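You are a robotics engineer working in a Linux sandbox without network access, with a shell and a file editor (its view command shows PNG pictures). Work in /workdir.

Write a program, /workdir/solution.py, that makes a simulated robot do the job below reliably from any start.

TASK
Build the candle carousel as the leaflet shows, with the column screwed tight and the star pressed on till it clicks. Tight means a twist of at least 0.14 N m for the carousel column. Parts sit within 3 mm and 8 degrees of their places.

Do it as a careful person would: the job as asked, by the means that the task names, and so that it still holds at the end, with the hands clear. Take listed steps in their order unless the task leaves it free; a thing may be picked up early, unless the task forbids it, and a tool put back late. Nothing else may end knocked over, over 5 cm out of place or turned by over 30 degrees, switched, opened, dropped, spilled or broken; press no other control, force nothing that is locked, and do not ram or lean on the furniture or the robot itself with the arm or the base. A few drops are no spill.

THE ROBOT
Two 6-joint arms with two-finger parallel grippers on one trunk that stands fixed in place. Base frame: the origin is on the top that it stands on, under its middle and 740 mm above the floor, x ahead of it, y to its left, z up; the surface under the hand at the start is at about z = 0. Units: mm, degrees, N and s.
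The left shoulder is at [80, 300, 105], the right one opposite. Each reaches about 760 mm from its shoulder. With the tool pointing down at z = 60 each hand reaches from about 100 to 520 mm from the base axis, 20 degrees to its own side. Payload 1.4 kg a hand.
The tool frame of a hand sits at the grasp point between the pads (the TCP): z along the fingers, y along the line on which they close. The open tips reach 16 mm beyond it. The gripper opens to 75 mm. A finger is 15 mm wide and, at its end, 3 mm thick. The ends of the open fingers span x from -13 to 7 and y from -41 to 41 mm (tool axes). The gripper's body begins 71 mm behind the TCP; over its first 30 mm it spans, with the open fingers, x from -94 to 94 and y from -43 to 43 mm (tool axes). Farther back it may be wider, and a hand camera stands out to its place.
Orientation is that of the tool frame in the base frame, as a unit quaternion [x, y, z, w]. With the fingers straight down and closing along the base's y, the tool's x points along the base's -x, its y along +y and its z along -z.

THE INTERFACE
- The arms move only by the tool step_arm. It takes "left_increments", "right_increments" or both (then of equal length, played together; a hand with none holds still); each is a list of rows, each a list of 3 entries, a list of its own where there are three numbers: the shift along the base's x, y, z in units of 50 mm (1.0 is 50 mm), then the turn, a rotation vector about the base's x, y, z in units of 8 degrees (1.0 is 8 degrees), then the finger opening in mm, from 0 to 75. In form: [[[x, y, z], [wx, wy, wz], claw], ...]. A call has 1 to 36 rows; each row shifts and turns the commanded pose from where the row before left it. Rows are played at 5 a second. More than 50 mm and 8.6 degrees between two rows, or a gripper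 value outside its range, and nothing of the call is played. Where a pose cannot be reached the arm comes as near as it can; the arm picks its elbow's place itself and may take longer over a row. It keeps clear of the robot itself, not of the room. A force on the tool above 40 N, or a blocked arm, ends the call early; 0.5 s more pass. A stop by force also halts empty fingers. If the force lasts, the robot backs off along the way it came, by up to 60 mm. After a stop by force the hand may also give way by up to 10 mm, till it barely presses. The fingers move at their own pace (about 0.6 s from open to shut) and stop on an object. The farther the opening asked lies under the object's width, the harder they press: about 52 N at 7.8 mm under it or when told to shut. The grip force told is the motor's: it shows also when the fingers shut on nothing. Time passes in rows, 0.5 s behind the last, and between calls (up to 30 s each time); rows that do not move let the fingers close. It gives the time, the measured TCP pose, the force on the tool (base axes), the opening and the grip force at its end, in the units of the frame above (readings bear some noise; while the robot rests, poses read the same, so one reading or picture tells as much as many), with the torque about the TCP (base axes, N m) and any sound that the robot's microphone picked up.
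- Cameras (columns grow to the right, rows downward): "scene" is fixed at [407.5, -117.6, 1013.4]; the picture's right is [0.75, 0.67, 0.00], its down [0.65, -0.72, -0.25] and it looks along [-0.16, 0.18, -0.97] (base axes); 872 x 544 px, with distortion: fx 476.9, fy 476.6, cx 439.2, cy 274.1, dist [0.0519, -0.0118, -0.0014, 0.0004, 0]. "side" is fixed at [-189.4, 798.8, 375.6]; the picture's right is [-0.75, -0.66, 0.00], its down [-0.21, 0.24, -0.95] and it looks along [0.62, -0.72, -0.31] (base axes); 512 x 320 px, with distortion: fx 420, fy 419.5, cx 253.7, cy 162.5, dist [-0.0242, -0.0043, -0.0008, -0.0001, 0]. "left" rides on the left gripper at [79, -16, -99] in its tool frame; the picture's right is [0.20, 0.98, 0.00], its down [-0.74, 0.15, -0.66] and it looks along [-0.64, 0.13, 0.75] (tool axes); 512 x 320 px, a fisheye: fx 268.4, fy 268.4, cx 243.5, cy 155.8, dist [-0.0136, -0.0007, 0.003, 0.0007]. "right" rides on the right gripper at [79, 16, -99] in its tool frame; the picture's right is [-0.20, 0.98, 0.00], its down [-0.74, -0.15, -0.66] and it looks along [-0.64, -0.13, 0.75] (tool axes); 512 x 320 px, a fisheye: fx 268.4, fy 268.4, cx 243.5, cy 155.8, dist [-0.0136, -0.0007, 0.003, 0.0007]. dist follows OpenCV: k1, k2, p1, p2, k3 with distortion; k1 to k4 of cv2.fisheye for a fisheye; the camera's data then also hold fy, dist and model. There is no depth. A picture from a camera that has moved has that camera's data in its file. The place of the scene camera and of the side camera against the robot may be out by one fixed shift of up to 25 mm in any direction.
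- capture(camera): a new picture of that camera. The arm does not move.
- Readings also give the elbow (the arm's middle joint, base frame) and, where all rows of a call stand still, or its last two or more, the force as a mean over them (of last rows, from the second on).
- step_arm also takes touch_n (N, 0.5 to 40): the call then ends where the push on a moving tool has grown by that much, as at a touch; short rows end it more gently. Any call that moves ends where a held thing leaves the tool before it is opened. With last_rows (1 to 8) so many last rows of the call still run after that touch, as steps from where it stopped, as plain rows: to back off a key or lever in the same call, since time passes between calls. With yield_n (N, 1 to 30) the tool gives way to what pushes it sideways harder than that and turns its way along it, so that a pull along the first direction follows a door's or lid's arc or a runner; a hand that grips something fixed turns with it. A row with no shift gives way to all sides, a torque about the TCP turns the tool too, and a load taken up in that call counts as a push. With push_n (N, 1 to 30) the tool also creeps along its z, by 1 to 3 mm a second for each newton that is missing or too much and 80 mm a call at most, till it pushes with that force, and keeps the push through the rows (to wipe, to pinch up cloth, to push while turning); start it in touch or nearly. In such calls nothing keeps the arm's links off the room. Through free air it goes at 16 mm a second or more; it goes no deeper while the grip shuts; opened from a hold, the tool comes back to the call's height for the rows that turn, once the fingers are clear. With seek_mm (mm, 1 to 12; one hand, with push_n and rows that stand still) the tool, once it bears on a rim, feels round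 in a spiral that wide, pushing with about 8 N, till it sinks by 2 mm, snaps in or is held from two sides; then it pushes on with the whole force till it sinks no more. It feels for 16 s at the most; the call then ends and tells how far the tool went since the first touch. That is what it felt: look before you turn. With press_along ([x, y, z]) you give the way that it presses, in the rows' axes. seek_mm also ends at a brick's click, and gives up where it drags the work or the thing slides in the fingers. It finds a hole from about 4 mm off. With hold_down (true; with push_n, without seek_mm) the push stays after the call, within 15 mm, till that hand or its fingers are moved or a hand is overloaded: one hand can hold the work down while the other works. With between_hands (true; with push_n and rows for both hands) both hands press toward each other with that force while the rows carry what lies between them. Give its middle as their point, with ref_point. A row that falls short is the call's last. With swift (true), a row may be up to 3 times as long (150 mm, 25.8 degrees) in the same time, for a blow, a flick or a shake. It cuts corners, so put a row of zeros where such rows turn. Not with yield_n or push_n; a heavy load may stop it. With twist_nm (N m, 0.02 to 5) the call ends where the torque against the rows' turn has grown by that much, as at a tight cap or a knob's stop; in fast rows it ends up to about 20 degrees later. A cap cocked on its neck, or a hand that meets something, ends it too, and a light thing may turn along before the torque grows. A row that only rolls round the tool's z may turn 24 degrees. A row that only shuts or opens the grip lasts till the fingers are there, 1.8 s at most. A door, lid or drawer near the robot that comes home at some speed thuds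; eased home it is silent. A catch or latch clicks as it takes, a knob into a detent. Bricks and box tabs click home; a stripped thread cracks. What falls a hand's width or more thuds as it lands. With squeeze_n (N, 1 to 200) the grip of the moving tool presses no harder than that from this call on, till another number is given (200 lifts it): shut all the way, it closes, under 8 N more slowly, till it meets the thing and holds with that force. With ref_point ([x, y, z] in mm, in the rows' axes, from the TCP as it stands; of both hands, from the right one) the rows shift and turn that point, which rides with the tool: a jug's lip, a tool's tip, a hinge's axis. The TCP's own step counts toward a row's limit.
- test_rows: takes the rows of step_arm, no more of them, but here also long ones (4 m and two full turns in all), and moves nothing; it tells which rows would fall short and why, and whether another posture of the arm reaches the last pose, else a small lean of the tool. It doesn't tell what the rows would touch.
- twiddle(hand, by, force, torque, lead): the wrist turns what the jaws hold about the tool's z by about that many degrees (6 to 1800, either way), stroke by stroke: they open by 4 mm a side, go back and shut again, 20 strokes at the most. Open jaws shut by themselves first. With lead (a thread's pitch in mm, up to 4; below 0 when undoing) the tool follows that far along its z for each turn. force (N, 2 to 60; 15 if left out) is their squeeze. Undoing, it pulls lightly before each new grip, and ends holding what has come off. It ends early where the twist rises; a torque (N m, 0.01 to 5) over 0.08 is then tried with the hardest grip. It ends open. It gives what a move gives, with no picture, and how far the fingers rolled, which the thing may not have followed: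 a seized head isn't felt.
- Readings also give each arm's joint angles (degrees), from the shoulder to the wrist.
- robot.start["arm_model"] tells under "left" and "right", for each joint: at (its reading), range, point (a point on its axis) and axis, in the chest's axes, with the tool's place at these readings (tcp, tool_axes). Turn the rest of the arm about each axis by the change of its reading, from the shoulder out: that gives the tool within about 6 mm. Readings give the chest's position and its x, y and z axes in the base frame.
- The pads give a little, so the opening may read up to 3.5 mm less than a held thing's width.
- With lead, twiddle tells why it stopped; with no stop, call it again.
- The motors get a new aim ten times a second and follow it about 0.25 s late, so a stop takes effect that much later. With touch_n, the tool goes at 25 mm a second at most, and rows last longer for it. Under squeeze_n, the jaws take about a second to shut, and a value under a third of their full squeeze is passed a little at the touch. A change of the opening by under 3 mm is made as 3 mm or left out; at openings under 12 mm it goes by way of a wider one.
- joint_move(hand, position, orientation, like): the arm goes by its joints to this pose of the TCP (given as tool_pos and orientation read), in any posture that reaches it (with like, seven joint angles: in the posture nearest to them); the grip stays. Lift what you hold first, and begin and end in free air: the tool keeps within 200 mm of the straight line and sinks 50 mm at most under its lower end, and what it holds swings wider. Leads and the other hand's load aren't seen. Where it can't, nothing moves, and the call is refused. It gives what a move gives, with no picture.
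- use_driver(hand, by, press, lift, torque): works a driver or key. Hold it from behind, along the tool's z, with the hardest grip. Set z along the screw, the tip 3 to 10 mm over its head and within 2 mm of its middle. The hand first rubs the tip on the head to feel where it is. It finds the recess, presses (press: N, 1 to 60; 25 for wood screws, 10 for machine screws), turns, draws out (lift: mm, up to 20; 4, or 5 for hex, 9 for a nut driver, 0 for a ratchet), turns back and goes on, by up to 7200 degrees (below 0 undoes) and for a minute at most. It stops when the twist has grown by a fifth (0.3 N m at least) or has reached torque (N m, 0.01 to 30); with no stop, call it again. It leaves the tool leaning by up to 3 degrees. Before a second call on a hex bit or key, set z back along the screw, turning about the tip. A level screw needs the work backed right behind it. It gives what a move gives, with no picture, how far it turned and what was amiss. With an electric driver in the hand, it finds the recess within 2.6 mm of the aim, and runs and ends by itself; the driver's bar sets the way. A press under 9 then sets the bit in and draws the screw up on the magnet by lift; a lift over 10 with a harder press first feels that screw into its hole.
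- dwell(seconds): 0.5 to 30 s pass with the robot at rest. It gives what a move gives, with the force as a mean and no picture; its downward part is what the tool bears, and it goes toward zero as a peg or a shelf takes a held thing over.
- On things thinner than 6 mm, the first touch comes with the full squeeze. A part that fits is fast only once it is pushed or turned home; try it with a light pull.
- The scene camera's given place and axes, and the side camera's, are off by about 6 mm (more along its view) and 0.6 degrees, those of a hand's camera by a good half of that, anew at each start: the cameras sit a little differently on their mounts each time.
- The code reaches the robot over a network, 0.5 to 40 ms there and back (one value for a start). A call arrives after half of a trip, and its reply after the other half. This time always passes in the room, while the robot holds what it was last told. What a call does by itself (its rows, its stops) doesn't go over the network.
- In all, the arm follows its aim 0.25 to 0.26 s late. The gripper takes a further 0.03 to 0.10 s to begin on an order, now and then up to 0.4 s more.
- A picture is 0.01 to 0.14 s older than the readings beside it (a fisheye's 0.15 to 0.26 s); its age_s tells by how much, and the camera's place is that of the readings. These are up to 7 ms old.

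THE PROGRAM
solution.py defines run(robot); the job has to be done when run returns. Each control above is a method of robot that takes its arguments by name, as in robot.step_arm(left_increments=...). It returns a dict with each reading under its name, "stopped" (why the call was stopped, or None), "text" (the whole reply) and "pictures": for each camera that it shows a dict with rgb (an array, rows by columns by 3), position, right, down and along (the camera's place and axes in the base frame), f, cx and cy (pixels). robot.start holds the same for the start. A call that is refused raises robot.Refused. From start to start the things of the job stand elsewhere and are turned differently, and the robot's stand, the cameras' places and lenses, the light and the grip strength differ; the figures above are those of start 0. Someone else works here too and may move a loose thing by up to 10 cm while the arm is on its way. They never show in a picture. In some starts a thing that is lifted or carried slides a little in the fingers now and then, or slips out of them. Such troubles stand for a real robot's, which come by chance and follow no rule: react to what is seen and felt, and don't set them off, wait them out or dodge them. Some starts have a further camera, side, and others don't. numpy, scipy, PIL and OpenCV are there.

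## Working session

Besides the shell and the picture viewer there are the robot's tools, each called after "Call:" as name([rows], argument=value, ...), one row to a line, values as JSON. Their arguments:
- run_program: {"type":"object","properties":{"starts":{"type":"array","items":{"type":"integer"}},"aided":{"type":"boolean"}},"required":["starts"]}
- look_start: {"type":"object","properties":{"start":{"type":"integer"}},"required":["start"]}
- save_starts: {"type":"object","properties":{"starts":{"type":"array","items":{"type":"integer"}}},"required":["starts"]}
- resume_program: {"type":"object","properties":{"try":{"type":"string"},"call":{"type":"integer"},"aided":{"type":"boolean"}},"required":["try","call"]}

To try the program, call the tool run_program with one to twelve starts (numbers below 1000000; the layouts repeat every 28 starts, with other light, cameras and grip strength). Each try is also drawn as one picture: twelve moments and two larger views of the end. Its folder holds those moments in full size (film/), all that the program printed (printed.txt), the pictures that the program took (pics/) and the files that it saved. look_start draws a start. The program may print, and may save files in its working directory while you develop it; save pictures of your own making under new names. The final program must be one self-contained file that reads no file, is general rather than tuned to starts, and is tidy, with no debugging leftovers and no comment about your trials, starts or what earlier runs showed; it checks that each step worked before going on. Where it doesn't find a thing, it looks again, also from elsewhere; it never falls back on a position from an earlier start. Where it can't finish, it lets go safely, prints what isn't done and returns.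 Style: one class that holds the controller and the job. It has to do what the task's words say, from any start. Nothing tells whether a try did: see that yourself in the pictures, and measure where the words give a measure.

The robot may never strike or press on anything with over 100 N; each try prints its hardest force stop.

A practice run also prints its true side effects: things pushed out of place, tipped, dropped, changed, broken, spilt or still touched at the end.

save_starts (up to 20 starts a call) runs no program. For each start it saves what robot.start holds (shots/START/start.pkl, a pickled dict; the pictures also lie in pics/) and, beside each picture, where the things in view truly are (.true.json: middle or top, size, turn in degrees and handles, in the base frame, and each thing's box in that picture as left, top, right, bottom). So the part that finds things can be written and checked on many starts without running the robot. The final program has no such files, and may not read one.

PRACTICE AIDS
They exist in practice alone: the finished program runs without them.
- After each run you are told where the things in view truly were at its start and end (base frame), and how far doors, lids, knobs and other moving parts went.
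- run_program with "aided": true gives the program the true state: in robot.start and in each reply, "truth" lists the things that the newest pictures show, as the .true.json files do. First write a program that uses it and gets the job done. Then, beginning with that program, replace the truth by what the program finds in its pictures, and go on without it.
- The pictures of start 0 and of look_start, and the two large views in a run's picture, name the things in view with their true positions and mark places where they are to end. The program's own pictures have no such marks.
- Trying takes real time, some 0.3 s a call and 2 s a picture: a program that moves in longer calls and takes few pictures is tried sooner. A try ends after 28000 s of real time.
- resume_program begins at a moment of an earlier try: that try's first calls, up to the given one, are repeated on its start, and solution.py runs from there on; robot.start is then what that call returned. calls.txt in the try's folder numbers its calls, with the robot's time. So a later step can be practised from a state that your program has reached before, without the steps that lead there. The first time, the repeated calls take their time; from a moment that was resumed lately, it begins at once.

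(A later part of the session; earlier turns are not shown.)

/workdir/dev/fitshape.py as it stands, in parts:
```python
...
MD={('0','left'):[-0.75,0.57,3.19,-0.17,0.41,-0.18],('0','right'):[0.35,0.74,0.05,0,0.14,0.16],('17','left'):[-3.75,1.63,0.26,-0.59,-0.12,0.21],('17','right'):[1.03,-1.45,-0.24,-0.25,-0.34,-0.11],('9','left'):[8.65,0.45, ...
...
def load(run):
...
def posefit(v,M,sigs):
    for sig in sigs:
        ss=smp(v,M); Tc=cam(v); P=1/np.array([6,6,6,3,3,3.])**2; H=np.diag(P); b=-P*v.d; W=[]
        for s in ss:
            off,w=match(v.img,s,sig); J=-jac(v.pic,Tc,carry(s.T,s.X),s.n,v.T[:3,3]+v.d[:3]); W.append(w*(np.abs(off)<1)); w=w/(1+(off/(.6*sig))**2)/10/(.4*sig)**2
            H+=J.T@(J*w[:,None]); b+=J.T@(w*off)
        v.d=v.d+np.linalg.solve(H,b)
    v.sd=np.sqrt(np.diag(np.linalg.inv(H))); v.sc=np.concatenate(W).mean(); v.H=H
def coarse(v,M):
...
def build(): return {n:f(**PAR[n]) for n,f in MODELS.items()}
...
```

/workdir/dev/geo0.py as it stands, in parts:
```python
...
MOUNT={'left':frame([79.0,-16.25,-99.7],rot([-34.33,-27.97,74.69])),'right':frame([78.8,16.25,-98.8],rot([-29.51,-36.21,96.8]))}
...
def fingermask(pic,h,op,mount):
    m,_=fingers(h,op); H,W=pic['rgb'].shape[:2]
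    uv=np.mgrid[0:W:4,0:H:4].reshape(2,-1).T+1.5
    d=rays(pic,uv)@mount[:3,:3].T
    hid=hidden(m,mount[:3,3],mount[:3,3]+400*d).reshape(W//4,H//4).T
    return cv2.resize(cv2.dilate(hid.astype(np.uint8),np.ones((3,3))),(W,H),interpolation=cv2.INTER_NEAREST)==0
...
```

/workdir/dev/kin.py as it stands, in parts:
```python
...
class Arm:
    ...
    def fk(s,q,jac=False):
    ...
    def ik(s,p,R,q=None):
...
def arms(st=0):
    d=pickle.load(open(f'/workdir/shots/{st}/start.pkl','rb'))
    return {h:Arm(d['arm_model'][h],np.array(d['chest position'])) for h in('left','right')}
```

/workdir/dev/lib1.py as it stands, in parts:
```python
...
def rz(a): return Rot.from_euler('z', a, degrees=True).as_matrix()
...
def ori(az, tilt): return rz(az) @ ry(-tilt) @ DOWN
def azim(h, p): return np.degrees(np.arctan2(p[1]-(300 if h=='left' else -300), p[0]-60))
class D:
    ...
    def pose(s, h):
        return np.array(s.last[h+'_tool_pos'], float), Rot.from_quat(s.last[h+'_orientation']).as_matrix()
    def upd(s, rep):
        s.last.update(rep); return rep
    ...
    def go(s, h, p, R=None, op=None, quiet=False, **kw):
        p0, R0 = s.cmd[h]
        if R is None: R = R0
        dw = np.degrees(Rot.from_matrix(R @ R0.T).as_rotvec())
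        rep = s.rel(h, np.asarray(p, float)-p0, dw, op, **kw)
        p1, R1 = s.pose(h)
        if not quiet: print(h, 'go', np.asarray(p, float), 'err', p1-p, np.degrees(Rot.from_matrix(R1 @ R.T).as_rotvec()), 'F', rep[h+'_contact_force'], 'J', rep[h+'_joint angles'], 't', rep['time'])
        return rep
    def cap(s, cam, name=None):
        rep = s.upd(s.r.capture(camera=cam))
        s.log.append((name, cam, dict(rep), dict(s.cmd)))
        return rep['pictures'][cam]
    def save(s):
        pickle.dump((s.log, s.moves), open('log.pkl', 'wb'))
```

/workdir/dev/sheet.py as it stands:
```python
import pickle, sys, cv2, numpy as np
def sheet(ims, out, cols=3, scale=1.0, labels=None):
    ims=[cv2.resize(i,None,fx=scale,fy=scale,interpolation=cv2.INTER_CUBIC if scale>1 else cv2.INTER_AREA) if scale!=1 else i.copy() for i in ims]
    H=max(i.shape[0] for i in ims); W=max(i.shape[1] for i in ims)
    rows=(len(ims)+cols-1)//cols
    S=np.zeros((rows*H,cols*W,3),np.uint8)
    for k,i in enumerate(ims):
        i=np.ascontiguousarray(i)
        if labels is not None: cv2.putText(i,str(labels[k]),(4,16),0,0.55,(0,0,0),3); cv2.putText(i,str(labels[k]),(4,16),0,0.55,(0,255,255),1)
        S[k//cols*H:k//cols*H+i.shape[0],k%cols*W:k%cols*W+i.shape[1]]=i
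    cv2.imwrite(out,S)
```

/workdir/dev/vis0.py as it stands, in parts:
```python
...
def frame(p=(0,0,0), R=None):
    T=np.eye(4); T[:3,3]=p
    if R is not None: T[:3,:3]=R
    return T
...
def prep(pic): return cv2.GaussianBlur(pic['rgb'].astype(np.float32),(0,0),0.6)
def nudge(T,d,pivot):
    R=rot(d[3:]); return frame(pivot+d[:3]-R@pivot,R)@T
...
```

View /workdir/tmp/a.png

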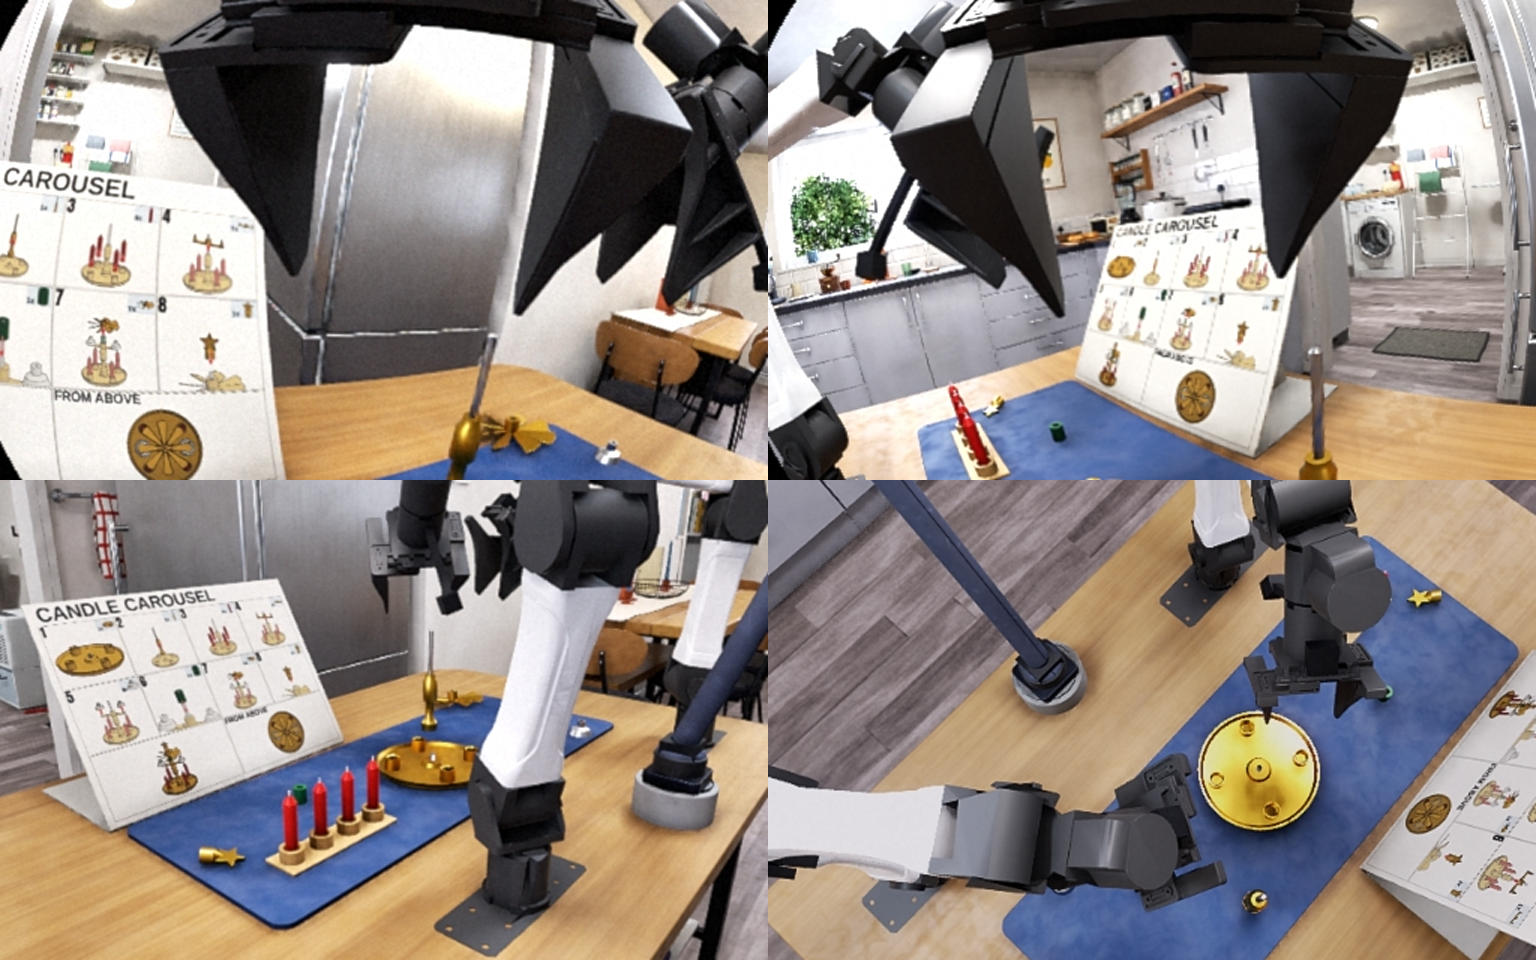

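```bash
cd /workdir; cat > dev/e4.py <<'E'
import kin
def run(robot):
    d = D(robot); st=robot.start
    A={h:kin.Arm(st['arm_model'][h],np.array(st['chest position'])) for h in('left','right')}
    T = {t['name']:t for t in st['truth']}
    dish = np.array(T['carousel dish']['centre'])
    def q(h):
        return A[h].ik(*d.pose(h),np.array(d.last[h+'_joint angles'])[[0,1,3,4,5,6]])[0]
    d.go('left', [330,300,200], ori(0,30),hold=2)
    d.go('right', [300,-280,220], ori(10,30),hold=2)
    if abs(dish[0]-316)<2:
        d.go('right', [290,-60,300], ori(75,60),hold=2)
        d.go('left', [330,180,250], ori(-15,45),hold=2)
        for o,roll in((75,0),(20,0),(75,90),(20,90),(75,-90),(75,45)):
            d.go('left', [330,180,250], ori(-15,45)@rz(roll),op=o,hold=3); d.cap('right','other')
        d.go('right', [300,-280,220], ori(10,30),hold=2)
        d.go('left', [400,200,200], ori(-10,45),hold=2)
        for p,az,t in(([505,170,75],-5,30),([500,200,110],-10,35),([505,170,130],-15,40),([470,380,90],0,35)):
            d.go('left',p,ori(az,t),hold=3); d.cap('left','leaflet')
        d.go('left', [330,300,200], ori(0,30),hold=2)
    rng=np.random.default_rng(1); out=[]
    for h,up,tilt in(('left',110,25),('right',190,45)):
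        d.go(h, dish+[0,0,up+30], ori(azim(h,dish),tilt),hold=2)
        d.go(h, dish+[0,0,up], ori(azim(h,dish),tilt),hold=2)
        q0=A[h].ik(*d.cmd[h],q(h))[0]; qc=q0.copy()
        for k in range(50):
            if k%5==4: d.upd(robot.dwell(seconds=3.)); hold=-1
            else:
                qc=q0+rng.uniform(-1,1,6)*np.array([1.2,2.5,2.5,2,1.5,1.5]); hold=int(rng.integers(0,4))
                d.go(h,*A[h].fk(qc),n=1,hold=hold,quiet=True)
            out.append((h,hold,qc.copy(),q(h),d.last['time']))
            if h=='left' and k%5>=2: d.cap(h,'dish')
        d.go(h, [330,300 if h=='left' else -300,220], ori(0,30),hold=2)
    pickle.dump(out,open('steps.pkl','wb'))
    d.save()
E
cat dev/lib1.py dev/e4.py > solution.py
```

```text
(no output)
```

Call:
run_program(starts=[0,12], aided=true)

```text
start 0: the program ran to its end; ended at 211 s after 163 calls; force stops 0; side effects: none; picture: runs/006_start0/film.png
truly, at the start (base frame, mm): carousel dish middle [316.0, 99.0, 21.0], turned -78.0 degrees; short red candle middle [270.0, 416.0, 51.0], turned -90.0 degrees; short red candle middle [270.0, 372.0, 51.0], turned -90.0 degrees; short red candle middle [270.0, 328.0, 51.0], turned -90.0 degrees; short red candle middle [270.0, 284.0, 51.0], turned -90.0 degrees; bell yoke middle [259.0, -118.0, 23.0], turned -17.0 degrees; chime bell middle [216.0, -197.0, 20.0], turned 78.0 degrees; chime bell middle [374.0, -283.0, 20.0], turned -86.0 degrees; carousel collar middle [379.0, 306.0, 19.0], turned 54.0 degrees; vane wheel middle [496.0, -212.0, 19.0], turned 115.0 degrees; carousel column middle [430.0, -45.0, 97.0], turned -90.0 degrees; top star middle [328.0, 465.0, 15.0], turned -45.0 degrees; candle rack middle [270.0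, 350.0, 18.0], turned -90.0 degrees; carousel leaflet middle [600.0, 301.0, 133.0], turned -89.0 degrees; blue prep board middle [340.0, 100.0, 4.0], turned -90.0 degrees
truly, at the end (base frame, mm): carousel dish middle [316.0, 99.0, 21.0], turned -78.0 degrees; short red candle middle [270.0, 416.0, 51.0], turned -90.0 degrees; short red candle middle [270.0, 372.0, 51.0], turned -90.0 degrees; short red candle middle [270.0, 328.0, 51.0], turned -90.0 degrees; short red candle middle [270.0, 284.0, 51.0], turned -90.0 degrees; bell yoke middle [259.0, -118.0, 23.0], turned -17.0 degrees; chime bell middle [216.0, -197.0, 20.0], turned 78.0 degrees; chime bell middle [374.0, -283.0, 20.0], turned -86.0 degrees; carousel collar middle [379.0, 306.0, 19.0], turned 54.0 degrees; vane wheel middle [496.0, -212.0, 19.0], turned 115.0 degrees; carousel column middle [430.0, -45.0, 97.0], turned -90.0 degrees; top star middle [328.0, 465.0, 15.0], turned -45.0 degrees; candle rack middle [270.0, 350.0, 18.0], turned -90.0 degrees; blue prep board middle [340.0, 100.0, 4.0], turned -90.0 degrees; carousel leaflet middle [600.0, 301.0, 133.0], turned -89.0 degrees
0, 0.0, 101.7, 55.3, 98.4, 8.6] t 10.3
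left go [330. 180. 250.] err [ 0.6  1.  -5.4] [ 0.38  0.98 -0.32] F [0.4, 0.2, -0.8] J [27.2, -20.0, 0.0, 101.5, 55.3, 98.4, 8.5] t 12.1
left go [330. 180. 250.] err [ 0.3  0.1 -0.4] [-0.11  0.77  0.22] F [1.4, -0.7, 3.0] J [42.1, -24.6, 0.0, 109.9, 53.7, 108.5, -69.4] t 15.8
left go [330. 180. 250.] err [-0.1  0.1 -2. ] [-0.06  0.43  0.01] F [1.9, -1.7, 1.2] J [42.2, -25.1, 0.0, 110.8, 53.0, 108.6, -69.8] t 17.6
left go [330. 180. 250.] err [0.6 0.4 1. ] [ 0.39  0.27 -0.07] F [1.1, -1.9, 2.9] J [15.7, -30.1, 0.0, 113.2, 52.2, 90.6, 90.2] t 23.9
left go [330. 180. 250.] err [ 0.9 -0.3  0.2] [-0.57  0.37  0.16] F [1.3, -0.6, 1.8] J [36.1, -20.7, 0.0, 103.0, 54.8, 104.4, -29.2] t 29.1
right go [ 300. -280.  220.] err [3.6 1.6 4.5] [ 0.12 -1.47  0.69] F [0.0, 0.6, 2.1] J [3.8, -20.9, 0.0, 101.1, 68.5, 86.6, -5.9] t 32.2
left go [400. 200. 200.] err [-2.3  0.8  5. ] [ 0.42 -0.5  -0.11] F [0.2, 0.5, 2.1] J [18.7, -12.2, 0.0, 106.3, 40.8, 96.5, 5.7] t 34.6
left go [505. 170.  75.] err [-0.3 -4.2  2.5] [-0.1  -0.55 -0.48] F [-4.5, 1.0, -1.5] J [18.0, 25.2, 0.0, 87.0, 37.8, 96.3, 10.9] t 36.9
left go [500. 200. 110.] err [ 2.7 -2.3 -1.9] [0.37 0.64 0.23] F [3.1, -1.1, 1.1] J [13.6, 18.7, 0.0, 90.4, 36.7, 92.5, 3.1] t 38.4
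left go [505. 170. 130.] err [ 0.7  3.3 -7. ] [0.62 1.44 0.73] F [2.3, 0.1, 0.5] J [16.2, 16.9, 0.0, 91.3, 33.3, 91.4, 1.4] t 40.0
left go [470. 380.  90.] err [-0.7 -1.5  2.6] [ 0.62 -0.17  0.32] F [0.2, 0.1, 1.6] J [-12.4, 10.5, 0.0, 104.6, 30.2, 83.6, -10.2] t 42.8
left go [330. 300. 200.] err [-3.1  1.4 -6. ] [-0.22  0.57 -0.06] F [-0.3, 1.0, -1.7] J [-0.5, -16.8, 0.0, 105.1, 62.1, 89.5, -0.5] t 45.1
left go [316.  99. 161.] err [-4.2  3.9 -3.5] [0.75 0.25 0.77] F [-1.6, 1.2, -1.2] J [38.3, -2.2, 0.0, 100.2, 57.6, 90.8, 0.7] t 47.4
left go [316.  99. 131.] err [0.1 0.8 2.3] [ 0.06 -0.63  0.81] F [1.4, -0.8, 1.4] J [38.3, -2.3, 0.0, 105.9, 50.9, 90.8, 0.7] t 48.6
left go [330. 300. 220.] err [ 1.1  0.8 -2. ] [0.19 0.2  0.17] F [-0.1, -1.7, -1.9] J [0.0, -14.6, 0.0, 98.0, 66.8, 90.2, 0.1] t 127.9
right go [316.  99. 241.] err [ 2.1 -6.5  2.1] [-0.39  0.15 -1.12] F [-2.6, -4.0, -3.0] J [56.9, 16.6, 0.0, 67.0, 51.8, 90.5, 0.4] t 131.4
right go [316.  99. 211.] err [ 3.7 -1.8 -7.1] [-1.04  0.49 -1.05] F [2.6, 2.8, 2.7] J [57.0, 16.0, 0.0, 76.5, 43.7, 90.6, 0.4] t 132.5
right go [ 330. -300.  220.] err [-1.8 -1.2 -2.2] [-0.05 -0.6  -0.25] F [-1.8, 0.6, -2.2] J [-0.2, -16.0, 0.0, 99.3, 66.1, 90.0, 0.0] t 210.8

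start 12: the program ran to its end; ended at 168 s after 138 calls; force stops 0; side effects: none; picture: runs/006_start12/film.png
truly, at the start (base frame, mm): carousel dish middle [327.0, 92.0, 21.0], turned -89.0 degrees; short red candle middle [249.0, 406.0, 51.0], turned -89.0 degrees; short red candle middle [250.0, 362.0, 51.0], turned -89.0 degrees; short red candle middle [251.0, 318.0, 51.0], turned -89.0 degrees; short red candle middle [252.0, 274.0, 51.0], turned -89.0 degrees; bell yoke middle [184.0, -26.0, 23.0], turned 98.0 degrees; chime bell middle [180.0, -221.0, 19.0], turned 84.0 degrees; chime bell middle [212.0, -298.0, 20.0], turned 41.0 degrees; carousel collar middle [334.0, 414.0, 19.0], turned 95.0 degrees; vane wheel middle [427.0, -175.0, 20.0], turned 166.0 degrees; carousel column middle [421.0, -51.0, 97.0], turned -89.0 degrees; top star middle [441.0, 225.0, 15.0], turned -12.0 degrees; candle rack middle [251.0, 340.0, 18.0], turned -89.0 degrees; carousel leaflet middle [598.0, 342.0, 133.0], turned -92.0 degrees; blue prep board middle [327.0, 92.0, 4.0], turned -89.0 degrees
truly, at the end (base frame, mm): carousel dish middle [327.0, 92.0, 21.0], turned -89.0 degrees; short red candle middle [249.0, 406.0, 51.0], turned -89.0 degrees; short red candle middle [250.0, 362.0, 51.0], turned -89.0 degrees; short red candle middle [251.0, 318.0, 51.0], turned -89.0 degrees; short red candle middle [252.0, 274.0, 51.0], turned -89.0 degrees; bell yoke middle [184.0, -26.0, 23.0], turned 98.0 degrees; chime bell middle [180.0, -221.0, 19.0], turned 84.0 degrees; chime bell middle [212.0, -298.0, 20.0], turned 41.0 degrees; carousel collar middle [334.0, 414.0, 19.0], turned 95.0 degrees; vane wheel middle [427.0, -175.0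, 20.0], turned 166.0 degrees; carousel column middle [421.0, -51.0, 97.0], turned -89.0 degrees; top star middle [441.0, 225.0, 15.0], turned -12.0 degrees; candle rack middle [251.0, 340.0, 18.0], turned -89.0 degrees; carousel leaflet middle [598.0, 342.0, 133.0], turned -92.0 degrees; blue prep board middle [327.0, 92.0, 4.0], turned -89.0 degrees
left go [330. 300. 200.] err [-0.7 -2.6 -0.1] [-0.44  0.45 -0.12] F [2.5, -1.5, 1.5] J [0.3, -16.0, 0.0, 103.3, 63.2, 89.7, 0.4] t 2.0
right go [ 300. -280.  220.] err [-1.9 -0.4  1.6] [-0.07  0.58 -0.62] F [0.4, -0.8, 2.9] J [3.6, -20.4, 0.0, 100.8, 70.3, 87.1, -5.0] t 3.9
left go [327.  92. 161.] err [-2.9  3.9 -0.5] [0.63 0.2  1.02] F [-1.0, 2.2, -1.8] J [37.9, 0.8, 0.0, 96.4, 58.3, 90.7, 0.8] t 6.4
left go [327.  92. 131.] err [-0.3  1.4  3.9] [ 0.29 -0.18  0.86] F [0.0, 0.4, 2.0] J [38.0, 0.8, 0.0, 102.5, 51.7, 90.7, 0.7] t 7.5
left go [330. 300. 220.] err [ 0.8 -0.9 -5.2] [0.22 0.45 0.06] F [-0.3, -0.6, -1.8] J [0.3, -14.8, 0.0, 98.8, 66.3, 90.3, 0.3] t 85.7
right go [327.  92. 241.] err [ 0.8 -6.3  2.4] [-0.06  0.1  -0.98] F [-2.5, -4.3, -3.1] J [55.3, 16.2, 0.0, 67.6, 51.3, 90.2, 0.4] t 89.2
right go [327.  92. 211.] err [ 2.5 -2.2 -5.6] [-1.02  0.82 -0.91] F [3.2, 3.4, 2.2] J [55.4, 15.9, 0.0, 76.2, 44.1, 90.3, 0.4] t 90.3
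right go [ 330. -300.  220.] err [ 0.7 -0.9 -2. ] [ 0.03 -0.27 -0.11] F [-2.3, 0.4, -2.4] J [-0.3, -15.2, 0.0, 98.5, 66.4, 89.8, -0.2] t 167.9
```

```bash
cd /workdir; cat > tmp/t5.py <<'E'
import pickle,numpy as np,cv2
np.set_printoptions(precision=2, suppress=True, linewidth=160)
W=260
im=np.full((4*W,6*W,3),255,np.uint8)
r=0
for st in (0,12):
  out=pickle.load(open(f'runs/006_start{st}/steps.pkl','rb'))
  for h in('left','right'):
    O=[o for o in out if o[0]==h]
    for j in range(6):
        ox,oy=j*W+W//2,r*W+W//2
        cv2.line(im,(ox-120,oy),(ox+120,oy),(200,200,200)); cv2.line(im,(ox,oy-120),(ox,oy+120),(200,200,200))
        for g in(-1,1): cv2.line(im,(ox-120,oy+g*80),(ox+120,oy+g*80),(230,230,230))
        cv2.line(im,(ox-45,oy+120),(ox+45,oy-120),(230,230,230))
        for a,b in zip(O[:-1],O[1:]):
            x=b[2][j]-a[3][j]; y=b[2][j]-b[3][j]
            c={-1:(0,0,0),0:(0,0,255),1:(0,160,255),2:(0,180,0),3:(255,0,0)}[b[1]]
            cv2.circle(im,(int(ox+x*30),int(oy-y*80)),3,c,-1)
    r+=1
cv2.imwrite('tmp/a.png',im)
print([round(b[4]-a[4],2) for a,b in zip(O[:12],O[1:])],[b[1] for b in O[1:13]])
E
python tmp/t5.py; python -c "
import sys,pickle; sys.path.insert(0,'dev')
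from sheet import *
log,mv=pickle.load(open('runs/006_start0/log.pkl','rb'))
sheet([l[2]['pictures'][l[1]]['rgb'][::-1,::-1,::-1] for l in log if l[0] in('leaflet',)],'tmp/b.png',2,1.7)"
```

```text
[0.8, 0.8, 0.7, 3.5, 0.9, 0.7, 1.3, 1.1, 3.5, 0.8, 0.7, 1.3] [0, 0, 0, -1, 1, 0, 3, 2, -1, 0, 0, 3]
```

View /workdir/tmp/a.png

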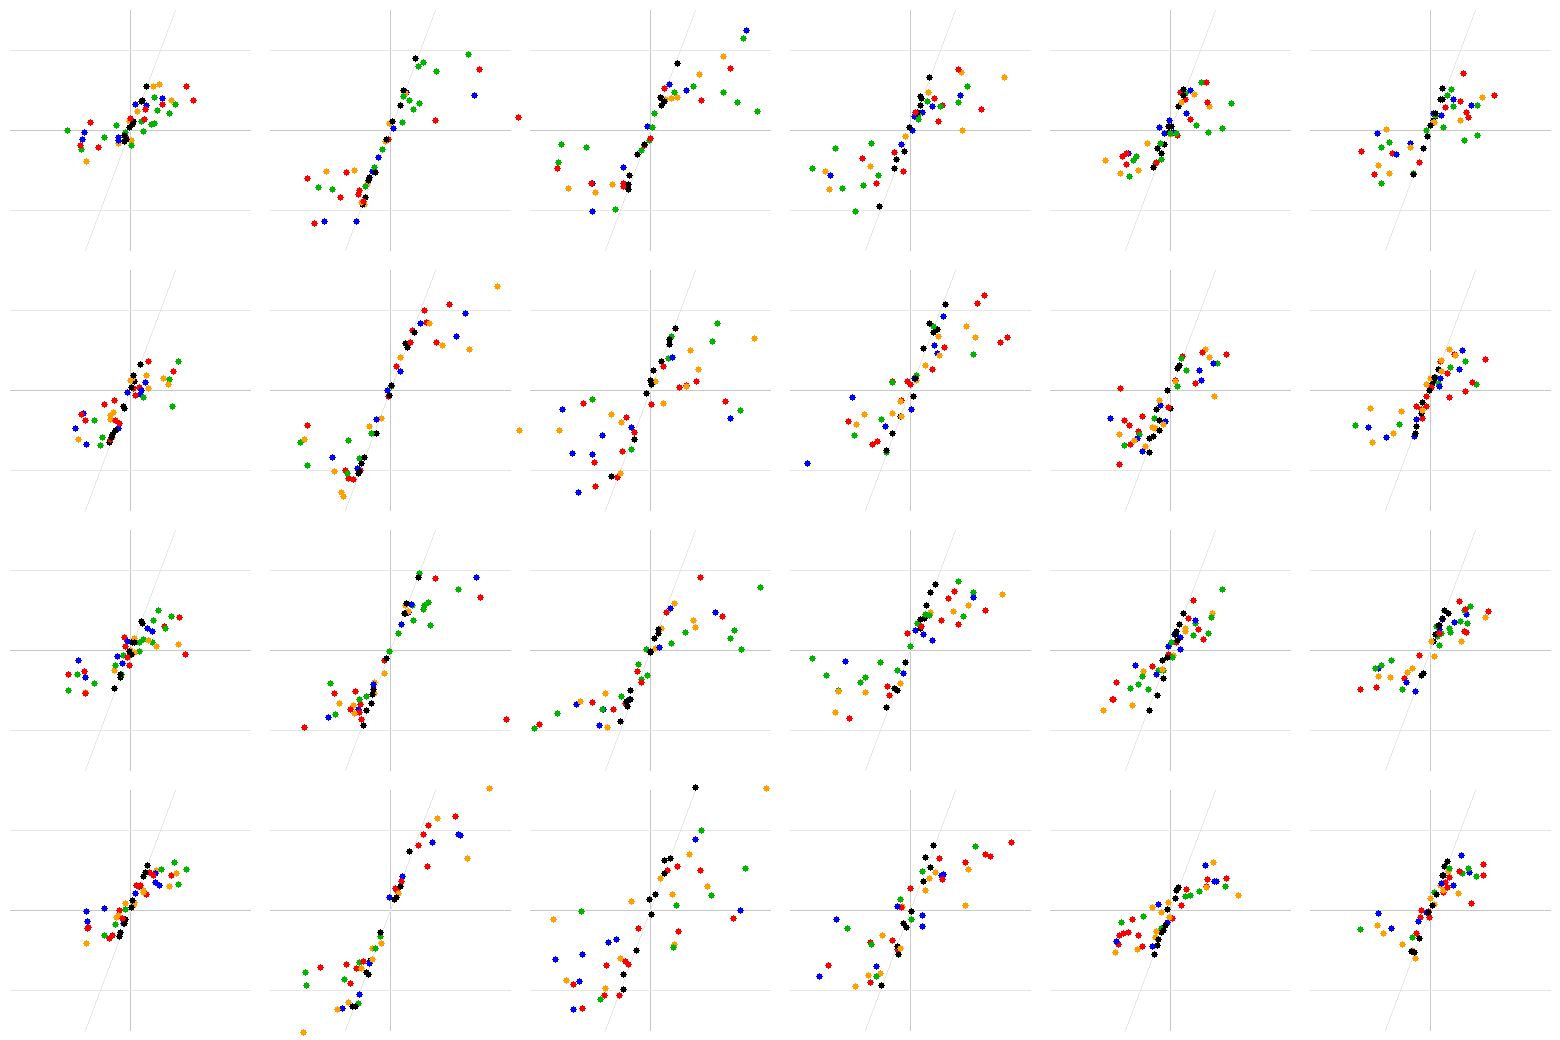

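View /workdir/tmp/b.png

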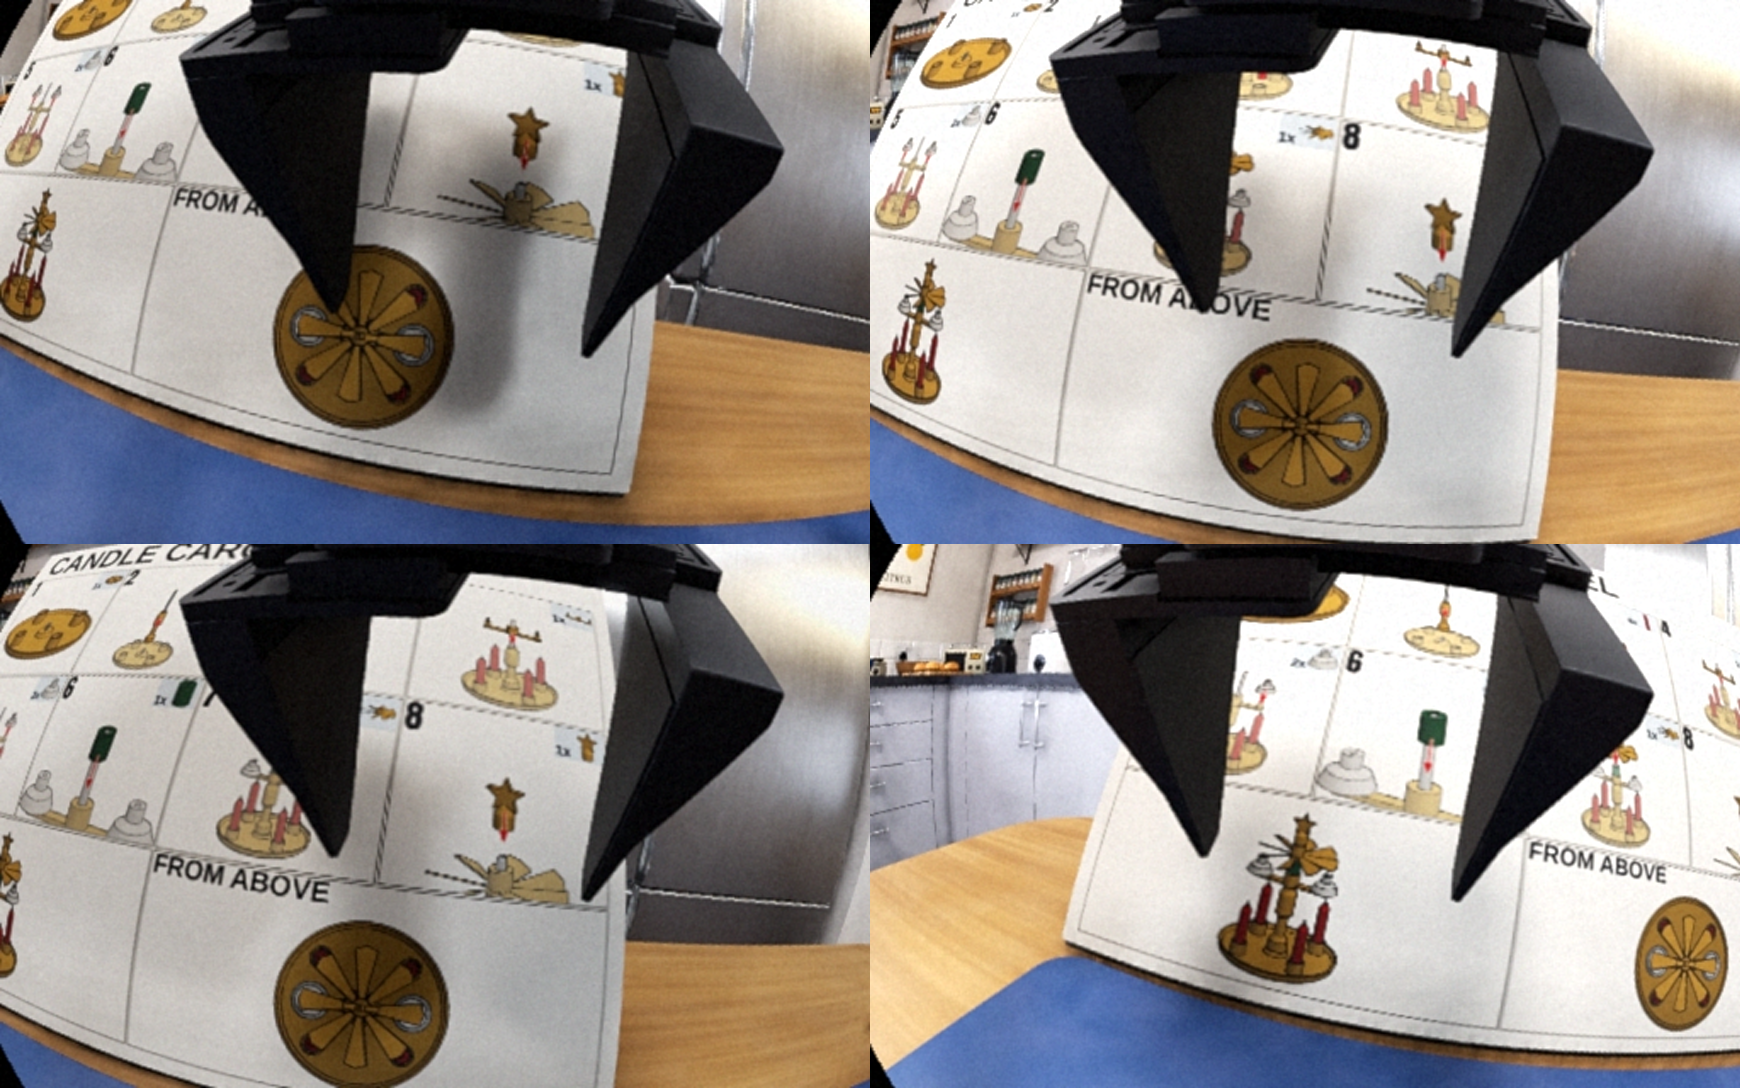

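```bash
cd /workdir; cat > dev/e5.py <<'E'
import kin
def run(robot):
    d = D(robot); st=robot.start
    A={h:kin.Arm(st['arm_model'][h],np.array(st['chest position'])) for h in('left','right')}
    T = {t['name']:t for t in st['truth']}
    dish = np.array(T['carousel dish']['centre'])
    def q(h):
        return A[h].ik(*d.pose(h),np.array(d.last[h+'_joint angles'])[[0,1,3,4,5,6]])[0]
    d.go('left', [330,300,200], ori(0,30),hold=2,quiet=True)
    d.go('right', [300,-280,220], ori(10,30),hold=2,quiet=True)
    rng=np.random.default_rng(1); out=[]
    for h,up,tilt in(('left',110,25),('right',190,45)):
        d.go(h, dish+[0,0,up+30], ori(azim(h,dish),tilt),hold=2,quiet=True)
        d.go(h, dish+[0,0,up], ori(azim(h,dish),tilt),hold=2,quiet=True)
        q0=A[h].ik(*d.cmd[h],q(h))[0]; qc=q0.copy()
        for sg,n in((1,16),(-1,32),(1,28)):
            for k in range(n):
                qc=qc+sg*np.array([.05,.12,-.1,.1,.07,.07])
                d.go(h,*A[h].fk(qc),n=1,quiet=True)
                out.append((h,0,qc.copy(),q(h),d.last['time']))
        for k in range(30):
            n=int(rng.integers(4,12))
            qc=qc+(1 if k%4<2 else -1)*np.array([.05,.12,-.1,.1,.07,.07])*(14+rng.uniform(-3,3,6))
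            d.go(h,*A[h].fk(qc),n=n,quiet=True)
            out.append((h,n,qc.copy(),q(h),d.last['time']))
        d.go(h, [330,300 if h=='left' else -300,220], ori(0,30),hold=2,quiet=True)
    pickle.dump(out,open('steps.pkl','wb'))
E
cat dev/lib1.py dev/e5.py > solution.py
```

```text
(no output)
```

Call:
run_program(starts=[12], aided=true)

```text
start 12: the program ran to its end; ended at 249 s after 220 calls; force stops 0; side effects: none; picture: runs/007_start12/film.png
truly, at the start (base frame, mm): carousel dish middle [327.0, 92.0, 21.0], turned -89.0 degrees; short red candle middle [249.0, 406.0, 51.0], turned -89.0 degrees; short red candle middle [250.0, 362.0, 51.0], turned -89.0 degrees; short red candle middle [251.0, 318.0, 51.0], turned -89.0 degrees; short red candle middle [252.0, 274.0, 51.0], turned -89.0 degrees; bell yoke middle [184.0, -26.0, 23.0], turned 98.0 degrees; chime bell middle [180.0, -221.0, 19.0], turned 84.0 degrees; chime bell middle [212.0, -298.0, 20.0], turned 41.0 degrees; carousel collar middle [334.0, 414.0, 19.0], turned 95.0 degrees; vane wheel middle [427.0, -175.0, 20.0], turned 166.0 degrees; carousel column middle [421.0, -51.0, 97.0], turned -89.0 degrees; top star middle [441.0, 225.0, 15.0], turned -12.0 degrees; candle rack middle [251.0, 340.0, 18.0], turned -89.0 degrees; carousel leaflet middle [598.0, 342.0, 133.0], turned -92.0 degrees; blue prep board middle [327.0, 92.0, 4.0], turned -89.0 degrees
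truly, at the end (base frame, mm): carousel dish middle [327.0, 92.0, 21.0], turned -89.0 degrees; short red candle middle [249.0, 406.0, 51.0], turned -89.0 degrees; short red candle middle [250.0, 362.0, 51.0], turned -89.0 degrees; short red candle middle [251.0, 318.0, 51.0], turned -89.0 degrees; short red candle middle [252.0, 274.0, 51.0], turned -89.0 degrees; bell yoke middle [184.0, -26.0, 23.0], turned 98.0 degrees; chime bell middle [180.0, -221.0, 19.0], turned 84.0 degrees; chime bell middle [212.0, -298.0, 20.0], turned 41.0 degrees; carousel collar middle [334.0, 414.0, 19.0], turned 95.0 degrees; vane wheel middle [427.0, -175.0, 20.0], turned 166.0 degrees; carousel column middle [421.0, -51.0, 97.0], turned -89.0 degrees; top star middle [441.0, 225.0, 15.0], turned -12.0 degrees; candle rack middle [251.0, 340.0, 18.0], turned -89.0 degrees; carousel leaflet middle [598.0, 342.0, 133.0], turned -92.0 degrees; blue prep board middle [327.0, 92.0, 4.0], turned -89.0 degrees
```

```bash
cd /workdir; cat > tmp/t5.py <<'E'
import pickle,numpy as np,cv2
W=260
im=np.full((4*W,6*W,3),255,np.uint8)
r=0
out=pickle.load(open(f'runs/007_start12/steps.pkl','rb'))
for slow in(0,1):
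  for h in('left','right'):
    O=[o for o in out if o[0]==h and (o[1]>0)==slow]
    for j in range(6):
        ox,oy=j*W+5,r*W+W//2
        for g in(-1,-.5,0,.5,1): cv2.line(im,(ox,int(oy+g*80)),(ox+250,int(oy+g*80)),(220,220,220))
        P=np.array([(ox+k*250/len(O),oy-80*(o[2][j]-o[3][j])) for k,o in enumerate(O)]).astype(np.int32)
        cv2.polylines(im,[P],False,(0,0,200))
        for p,o in zip(P,O): cv2.circle(im,tuple(p.tolist()),2,(0,0,0) if o[1]<8 else (255,0,0),-1)
    r+=1
cv2.imwrite('tmp/a.png',im)
E
python tmp/t5.py
```

```text
(no output)
```

View /workdir/tmp/a.png

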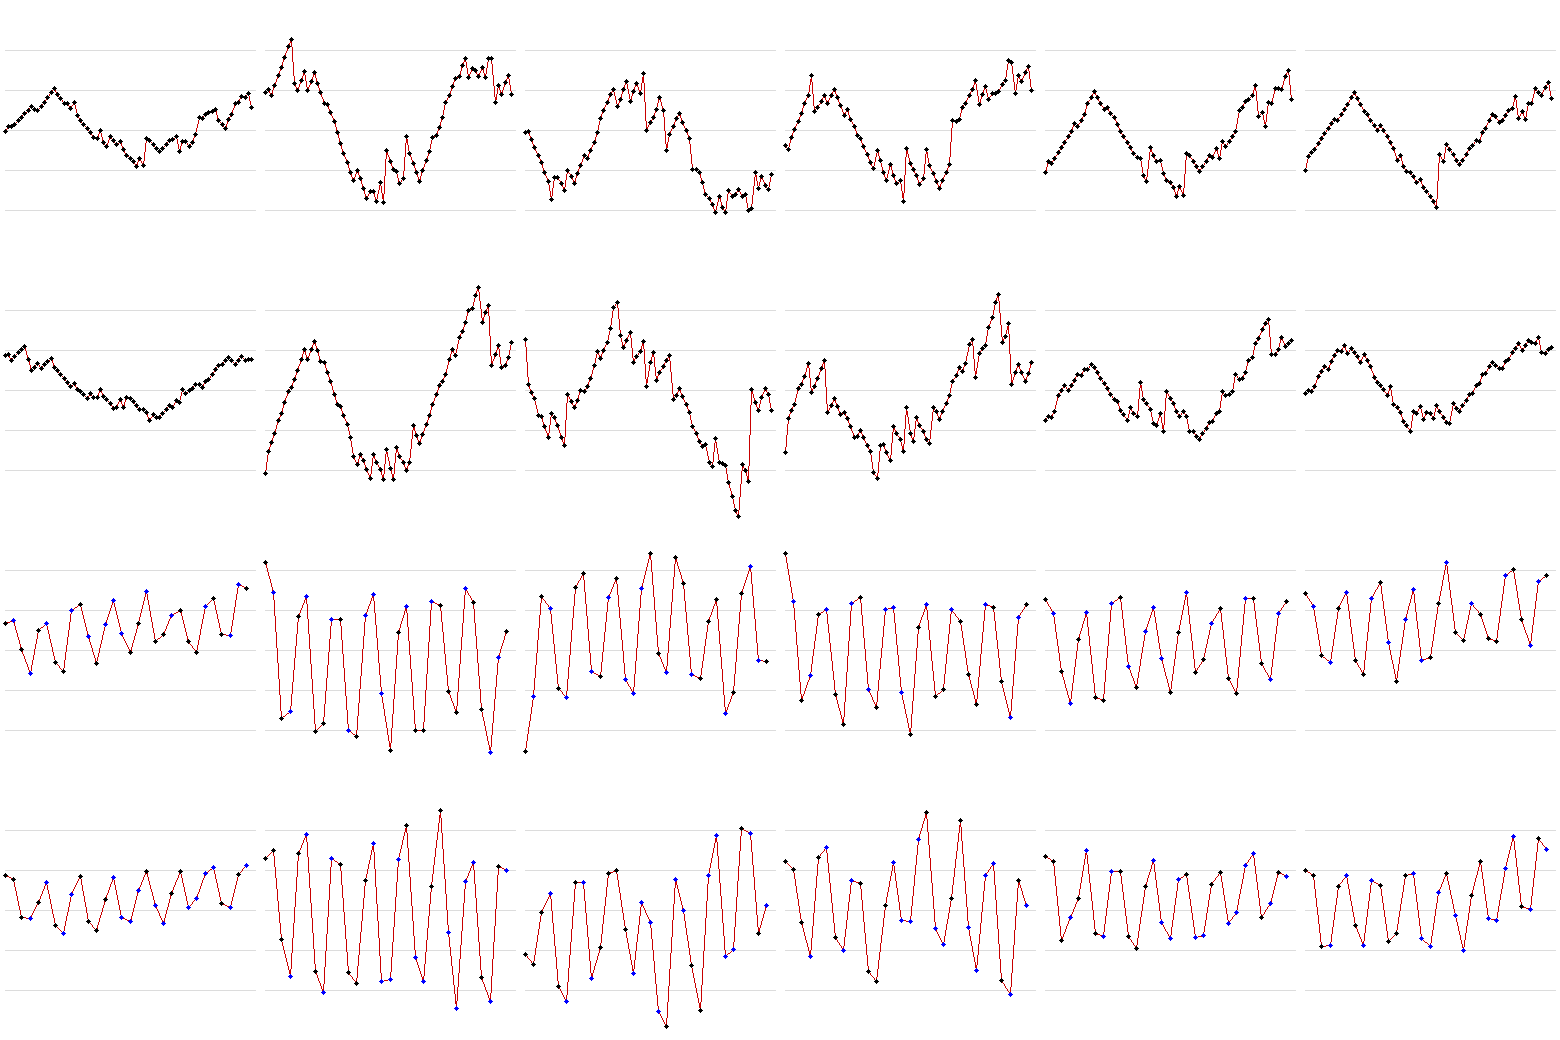

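```bash
cd /workdir; cat > tmp/t6.py <<'E'
import sys; sys.path.insert(0,'dev')
from fitshape import *
import kin
M=build()
for st in('0','12'):
    log,mv=pickle.load(open(f'runs/006_start{st}/log.pkl','rb')); out=[o for o in pickle.load(open(f'runs/006_start{st}/steps.pkl','rb')) if o[0]=='left']
    L=[l for l in log if l[0]=='dish']; O=[(k,o) for k,o in enumerate(out) if k%5>=2]; A=kin.arms(int(st))['left']
    if st=='0':
        p=L[0][2]['pictures']['left']; print(p['position'],p['right'])
        for l in L[1:4]: print(l[2]['pictures']['left']['position'],l[2]['pictures']['left']['along'])
    V=[]; d=None; sg=np.zeros(6); S=[]
    for a,b in zip(out[:-1],out[1:]):
        dq=b[3]-a[3]; sg=np.where(np.abs(dq)>.25,np.sign(dq),sg); S.append(sg)
    for l,(k,o) in zip(L,O):
        pic=l[2]['pictures']['left']; T=frame(*A.fk(o[3])); mount=nudge(MOUNT['left'],np.array(MD.get((st,'left'),np.zeros(6))),MOUNT['left'][:3,3])
        v=NS(pic=pic,img=prep(pic),T=T,mount=mount,d=np.zeros(6),mask=fingermask(pic,'left',75,mount),things=[t for t in l[2]['truth'] if t['name'] in('carousel dish',)],q=o[3],sg=S[k-1],off=o[2]-o[3],hold=o[1])
        if d is None: coarse(v,M)
        else: v.d=d.copy(); posefit(v,M,(3,2,2,1.5,1,1))
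        d=v.d; V.append(v)
    D=np.array([v.d for v in V]); print(st,'sc',np.mean([v.sc for v in V]).round(2),'sd fit',V[0].sd,'mean',D.mean(0),'sd',D.std(0))
    dish=np.array(V[0].things[0]['centre'])
    # in joint terms
    E=[]
    for v in V:
        p,R,P,Ax=A.fk(v.q,True); J=np.vstack([np.radians(np.cross(Ax,p-P)).T,Ax.T]); E.append(np.linalg.solve(J,v.d-D.mean(0)))
    E=np.array(E); print(' joint sd',E.std(0))
    for nm in('sg','off','q'):
        X=np.array([getattr(v,nm) for v in V]); print(' ',nm,np.array([np.polyfit(X[:,j],E[:,j],1)[0] for j in range(6)]),np.array([np.corrcoef(X[:,j],E[:,j])[0,1] for j in range(6)]))
    print((D-D.mean(0))[:12]); print([v.hold for v in V[:12]])
E
python tmp/t6.py
```

```text
[220.7 151.6 190.6] [ 0.47  0.88 -0.09]
[213.5 156.8 191. ] [ 0.8  -0.44 -0.42]
[213.5 156.8 191. ] [ 0.8  -0.44 -0.42]
[216.  158.3 181.5] [ 0.79 -0.43 -0.44]
0 sc 0.58 sd fit [0.55 0.63 0.26 0.23 0.2  0.27] mean [-3.31 -1.    0.82 -1.49  0.17  1.98] sd [0.54 1.49 0.61 0.55 0.24 0.55]
 joint sd [0.51 0.57 0.75 0.61 0.81 0.72]
  sg [-0.03 -0.13 -0.01 -0.16 -0.26  0.16] [-0.05 -0.23 -0.01 -0.26 -0.31  0.22]
  off [ 0.03 -0.02 -0.06 -0.42 -0.41  0.43] [ 0.02 -0.02 -0.05 -0.32 -0.16  0.19]
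  q [-0.04 -0.16  0.03 -0.17 -0.09  0.21] [-0.04 -0.19  0.05 -0.24 -0.08  0.17]
[[ 0.26  1.19 -0.27 -0.2   0.01 -0.06]
 [-0.04  0.56 -0.22 -0.12 -0.06 -0.04]
 [-0.05  0.55 -0.22 -0.12 -0.05 -0.03]
 [-0.59 -0.09  0.04 -0.07 -0.2  -0.36]
 [ 0.17  0.75 -0.   -0.18  0.04 -0.06]
 [ 0.11  0.78  0.03 -0.2  -0.   -0.08]
 [ 0.51 -0.86  0.6  -0.51 -0.1   0.01]
 [ 0.88 -6.09  2.44  2.4   0.66  2.43]
 [ 0.95  0.86  0.26  0.11  0.06  0.15]
 [-0.38  0.   -0.35 -0.18  0.1  -0.22]
 [ 0.29  0.84  0.19 -0.29 -0.07 -0.04]
 [ 0.18  0.93  0.11 -0.33 -0.07 -0.16]]
[2, 1, -1, 2, 2, -1, 0, 1, -1, 1, 2, -1]
12 sc 0.48 sd fit [0.58 0.55 0.25 0.22 0.21 0.25] mean [ 1.04  6.84 -3.8   1.16  0.62 -1.53] sd [1.28 1.59 0.74 0.57 0.7  0.55]
 joint sd [0.67 0.81 1.   0.85 1.04 0.83]
  sg [ 0.15 -0.16 -0.14 -0.19 -0.26 -0.01] [ 0.22 -0.19 -0.14 -0.22 -0.24 -0.01]
  off [ 1.07 -0.13  0.29 -0.49 -0.85  0.41] [ 0.42 -0.1   0.13 -0.29 -0.31  0.15]
  q [ 0.35 -0.43 -0.16 -0.32 -0.52  0.33] [ 0.33 -0.36 -0.19 -0.28 -0.27  0.2 ]
[[-0.1   0.85 -0.37 -0.03 -0.23 -0.13]
 [-0.24  0.42 -0.34 -0.24 -0.24 -0.08]
 [-0.41  0.46 -0.29 -0.22 -0.28  0.02]
 [-0.96 -0.53  0.42 -0.04 -0.31 -0.15]
 [-0.26  0.71  0.29 -0.24 -0.26  0.01]
 [-0.14  0.77  0.21 -0.31 -0.25 -0.03]
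 [-0.59 -1.27  0.52 -0.45 -0.41 -0.04]
 [ 0.57 -4.98 -0.05  1.74  0.19  1.73]
 [ 0.08  0.69 -0.07  0.01 -0.21  0.1 ]
 [-1.12 -0.71 -1.33  0.19 -0.33  0.12]
 [-0.01  0.53  0.26 -0.3  -0.14 -0.11]
 [ 0.27  0.55  0.18 -0.33 -0.17 -0.15]]
[2, 1, -1, 2, 2, -1, 0, 1, -1, 1, 2, -1]
```

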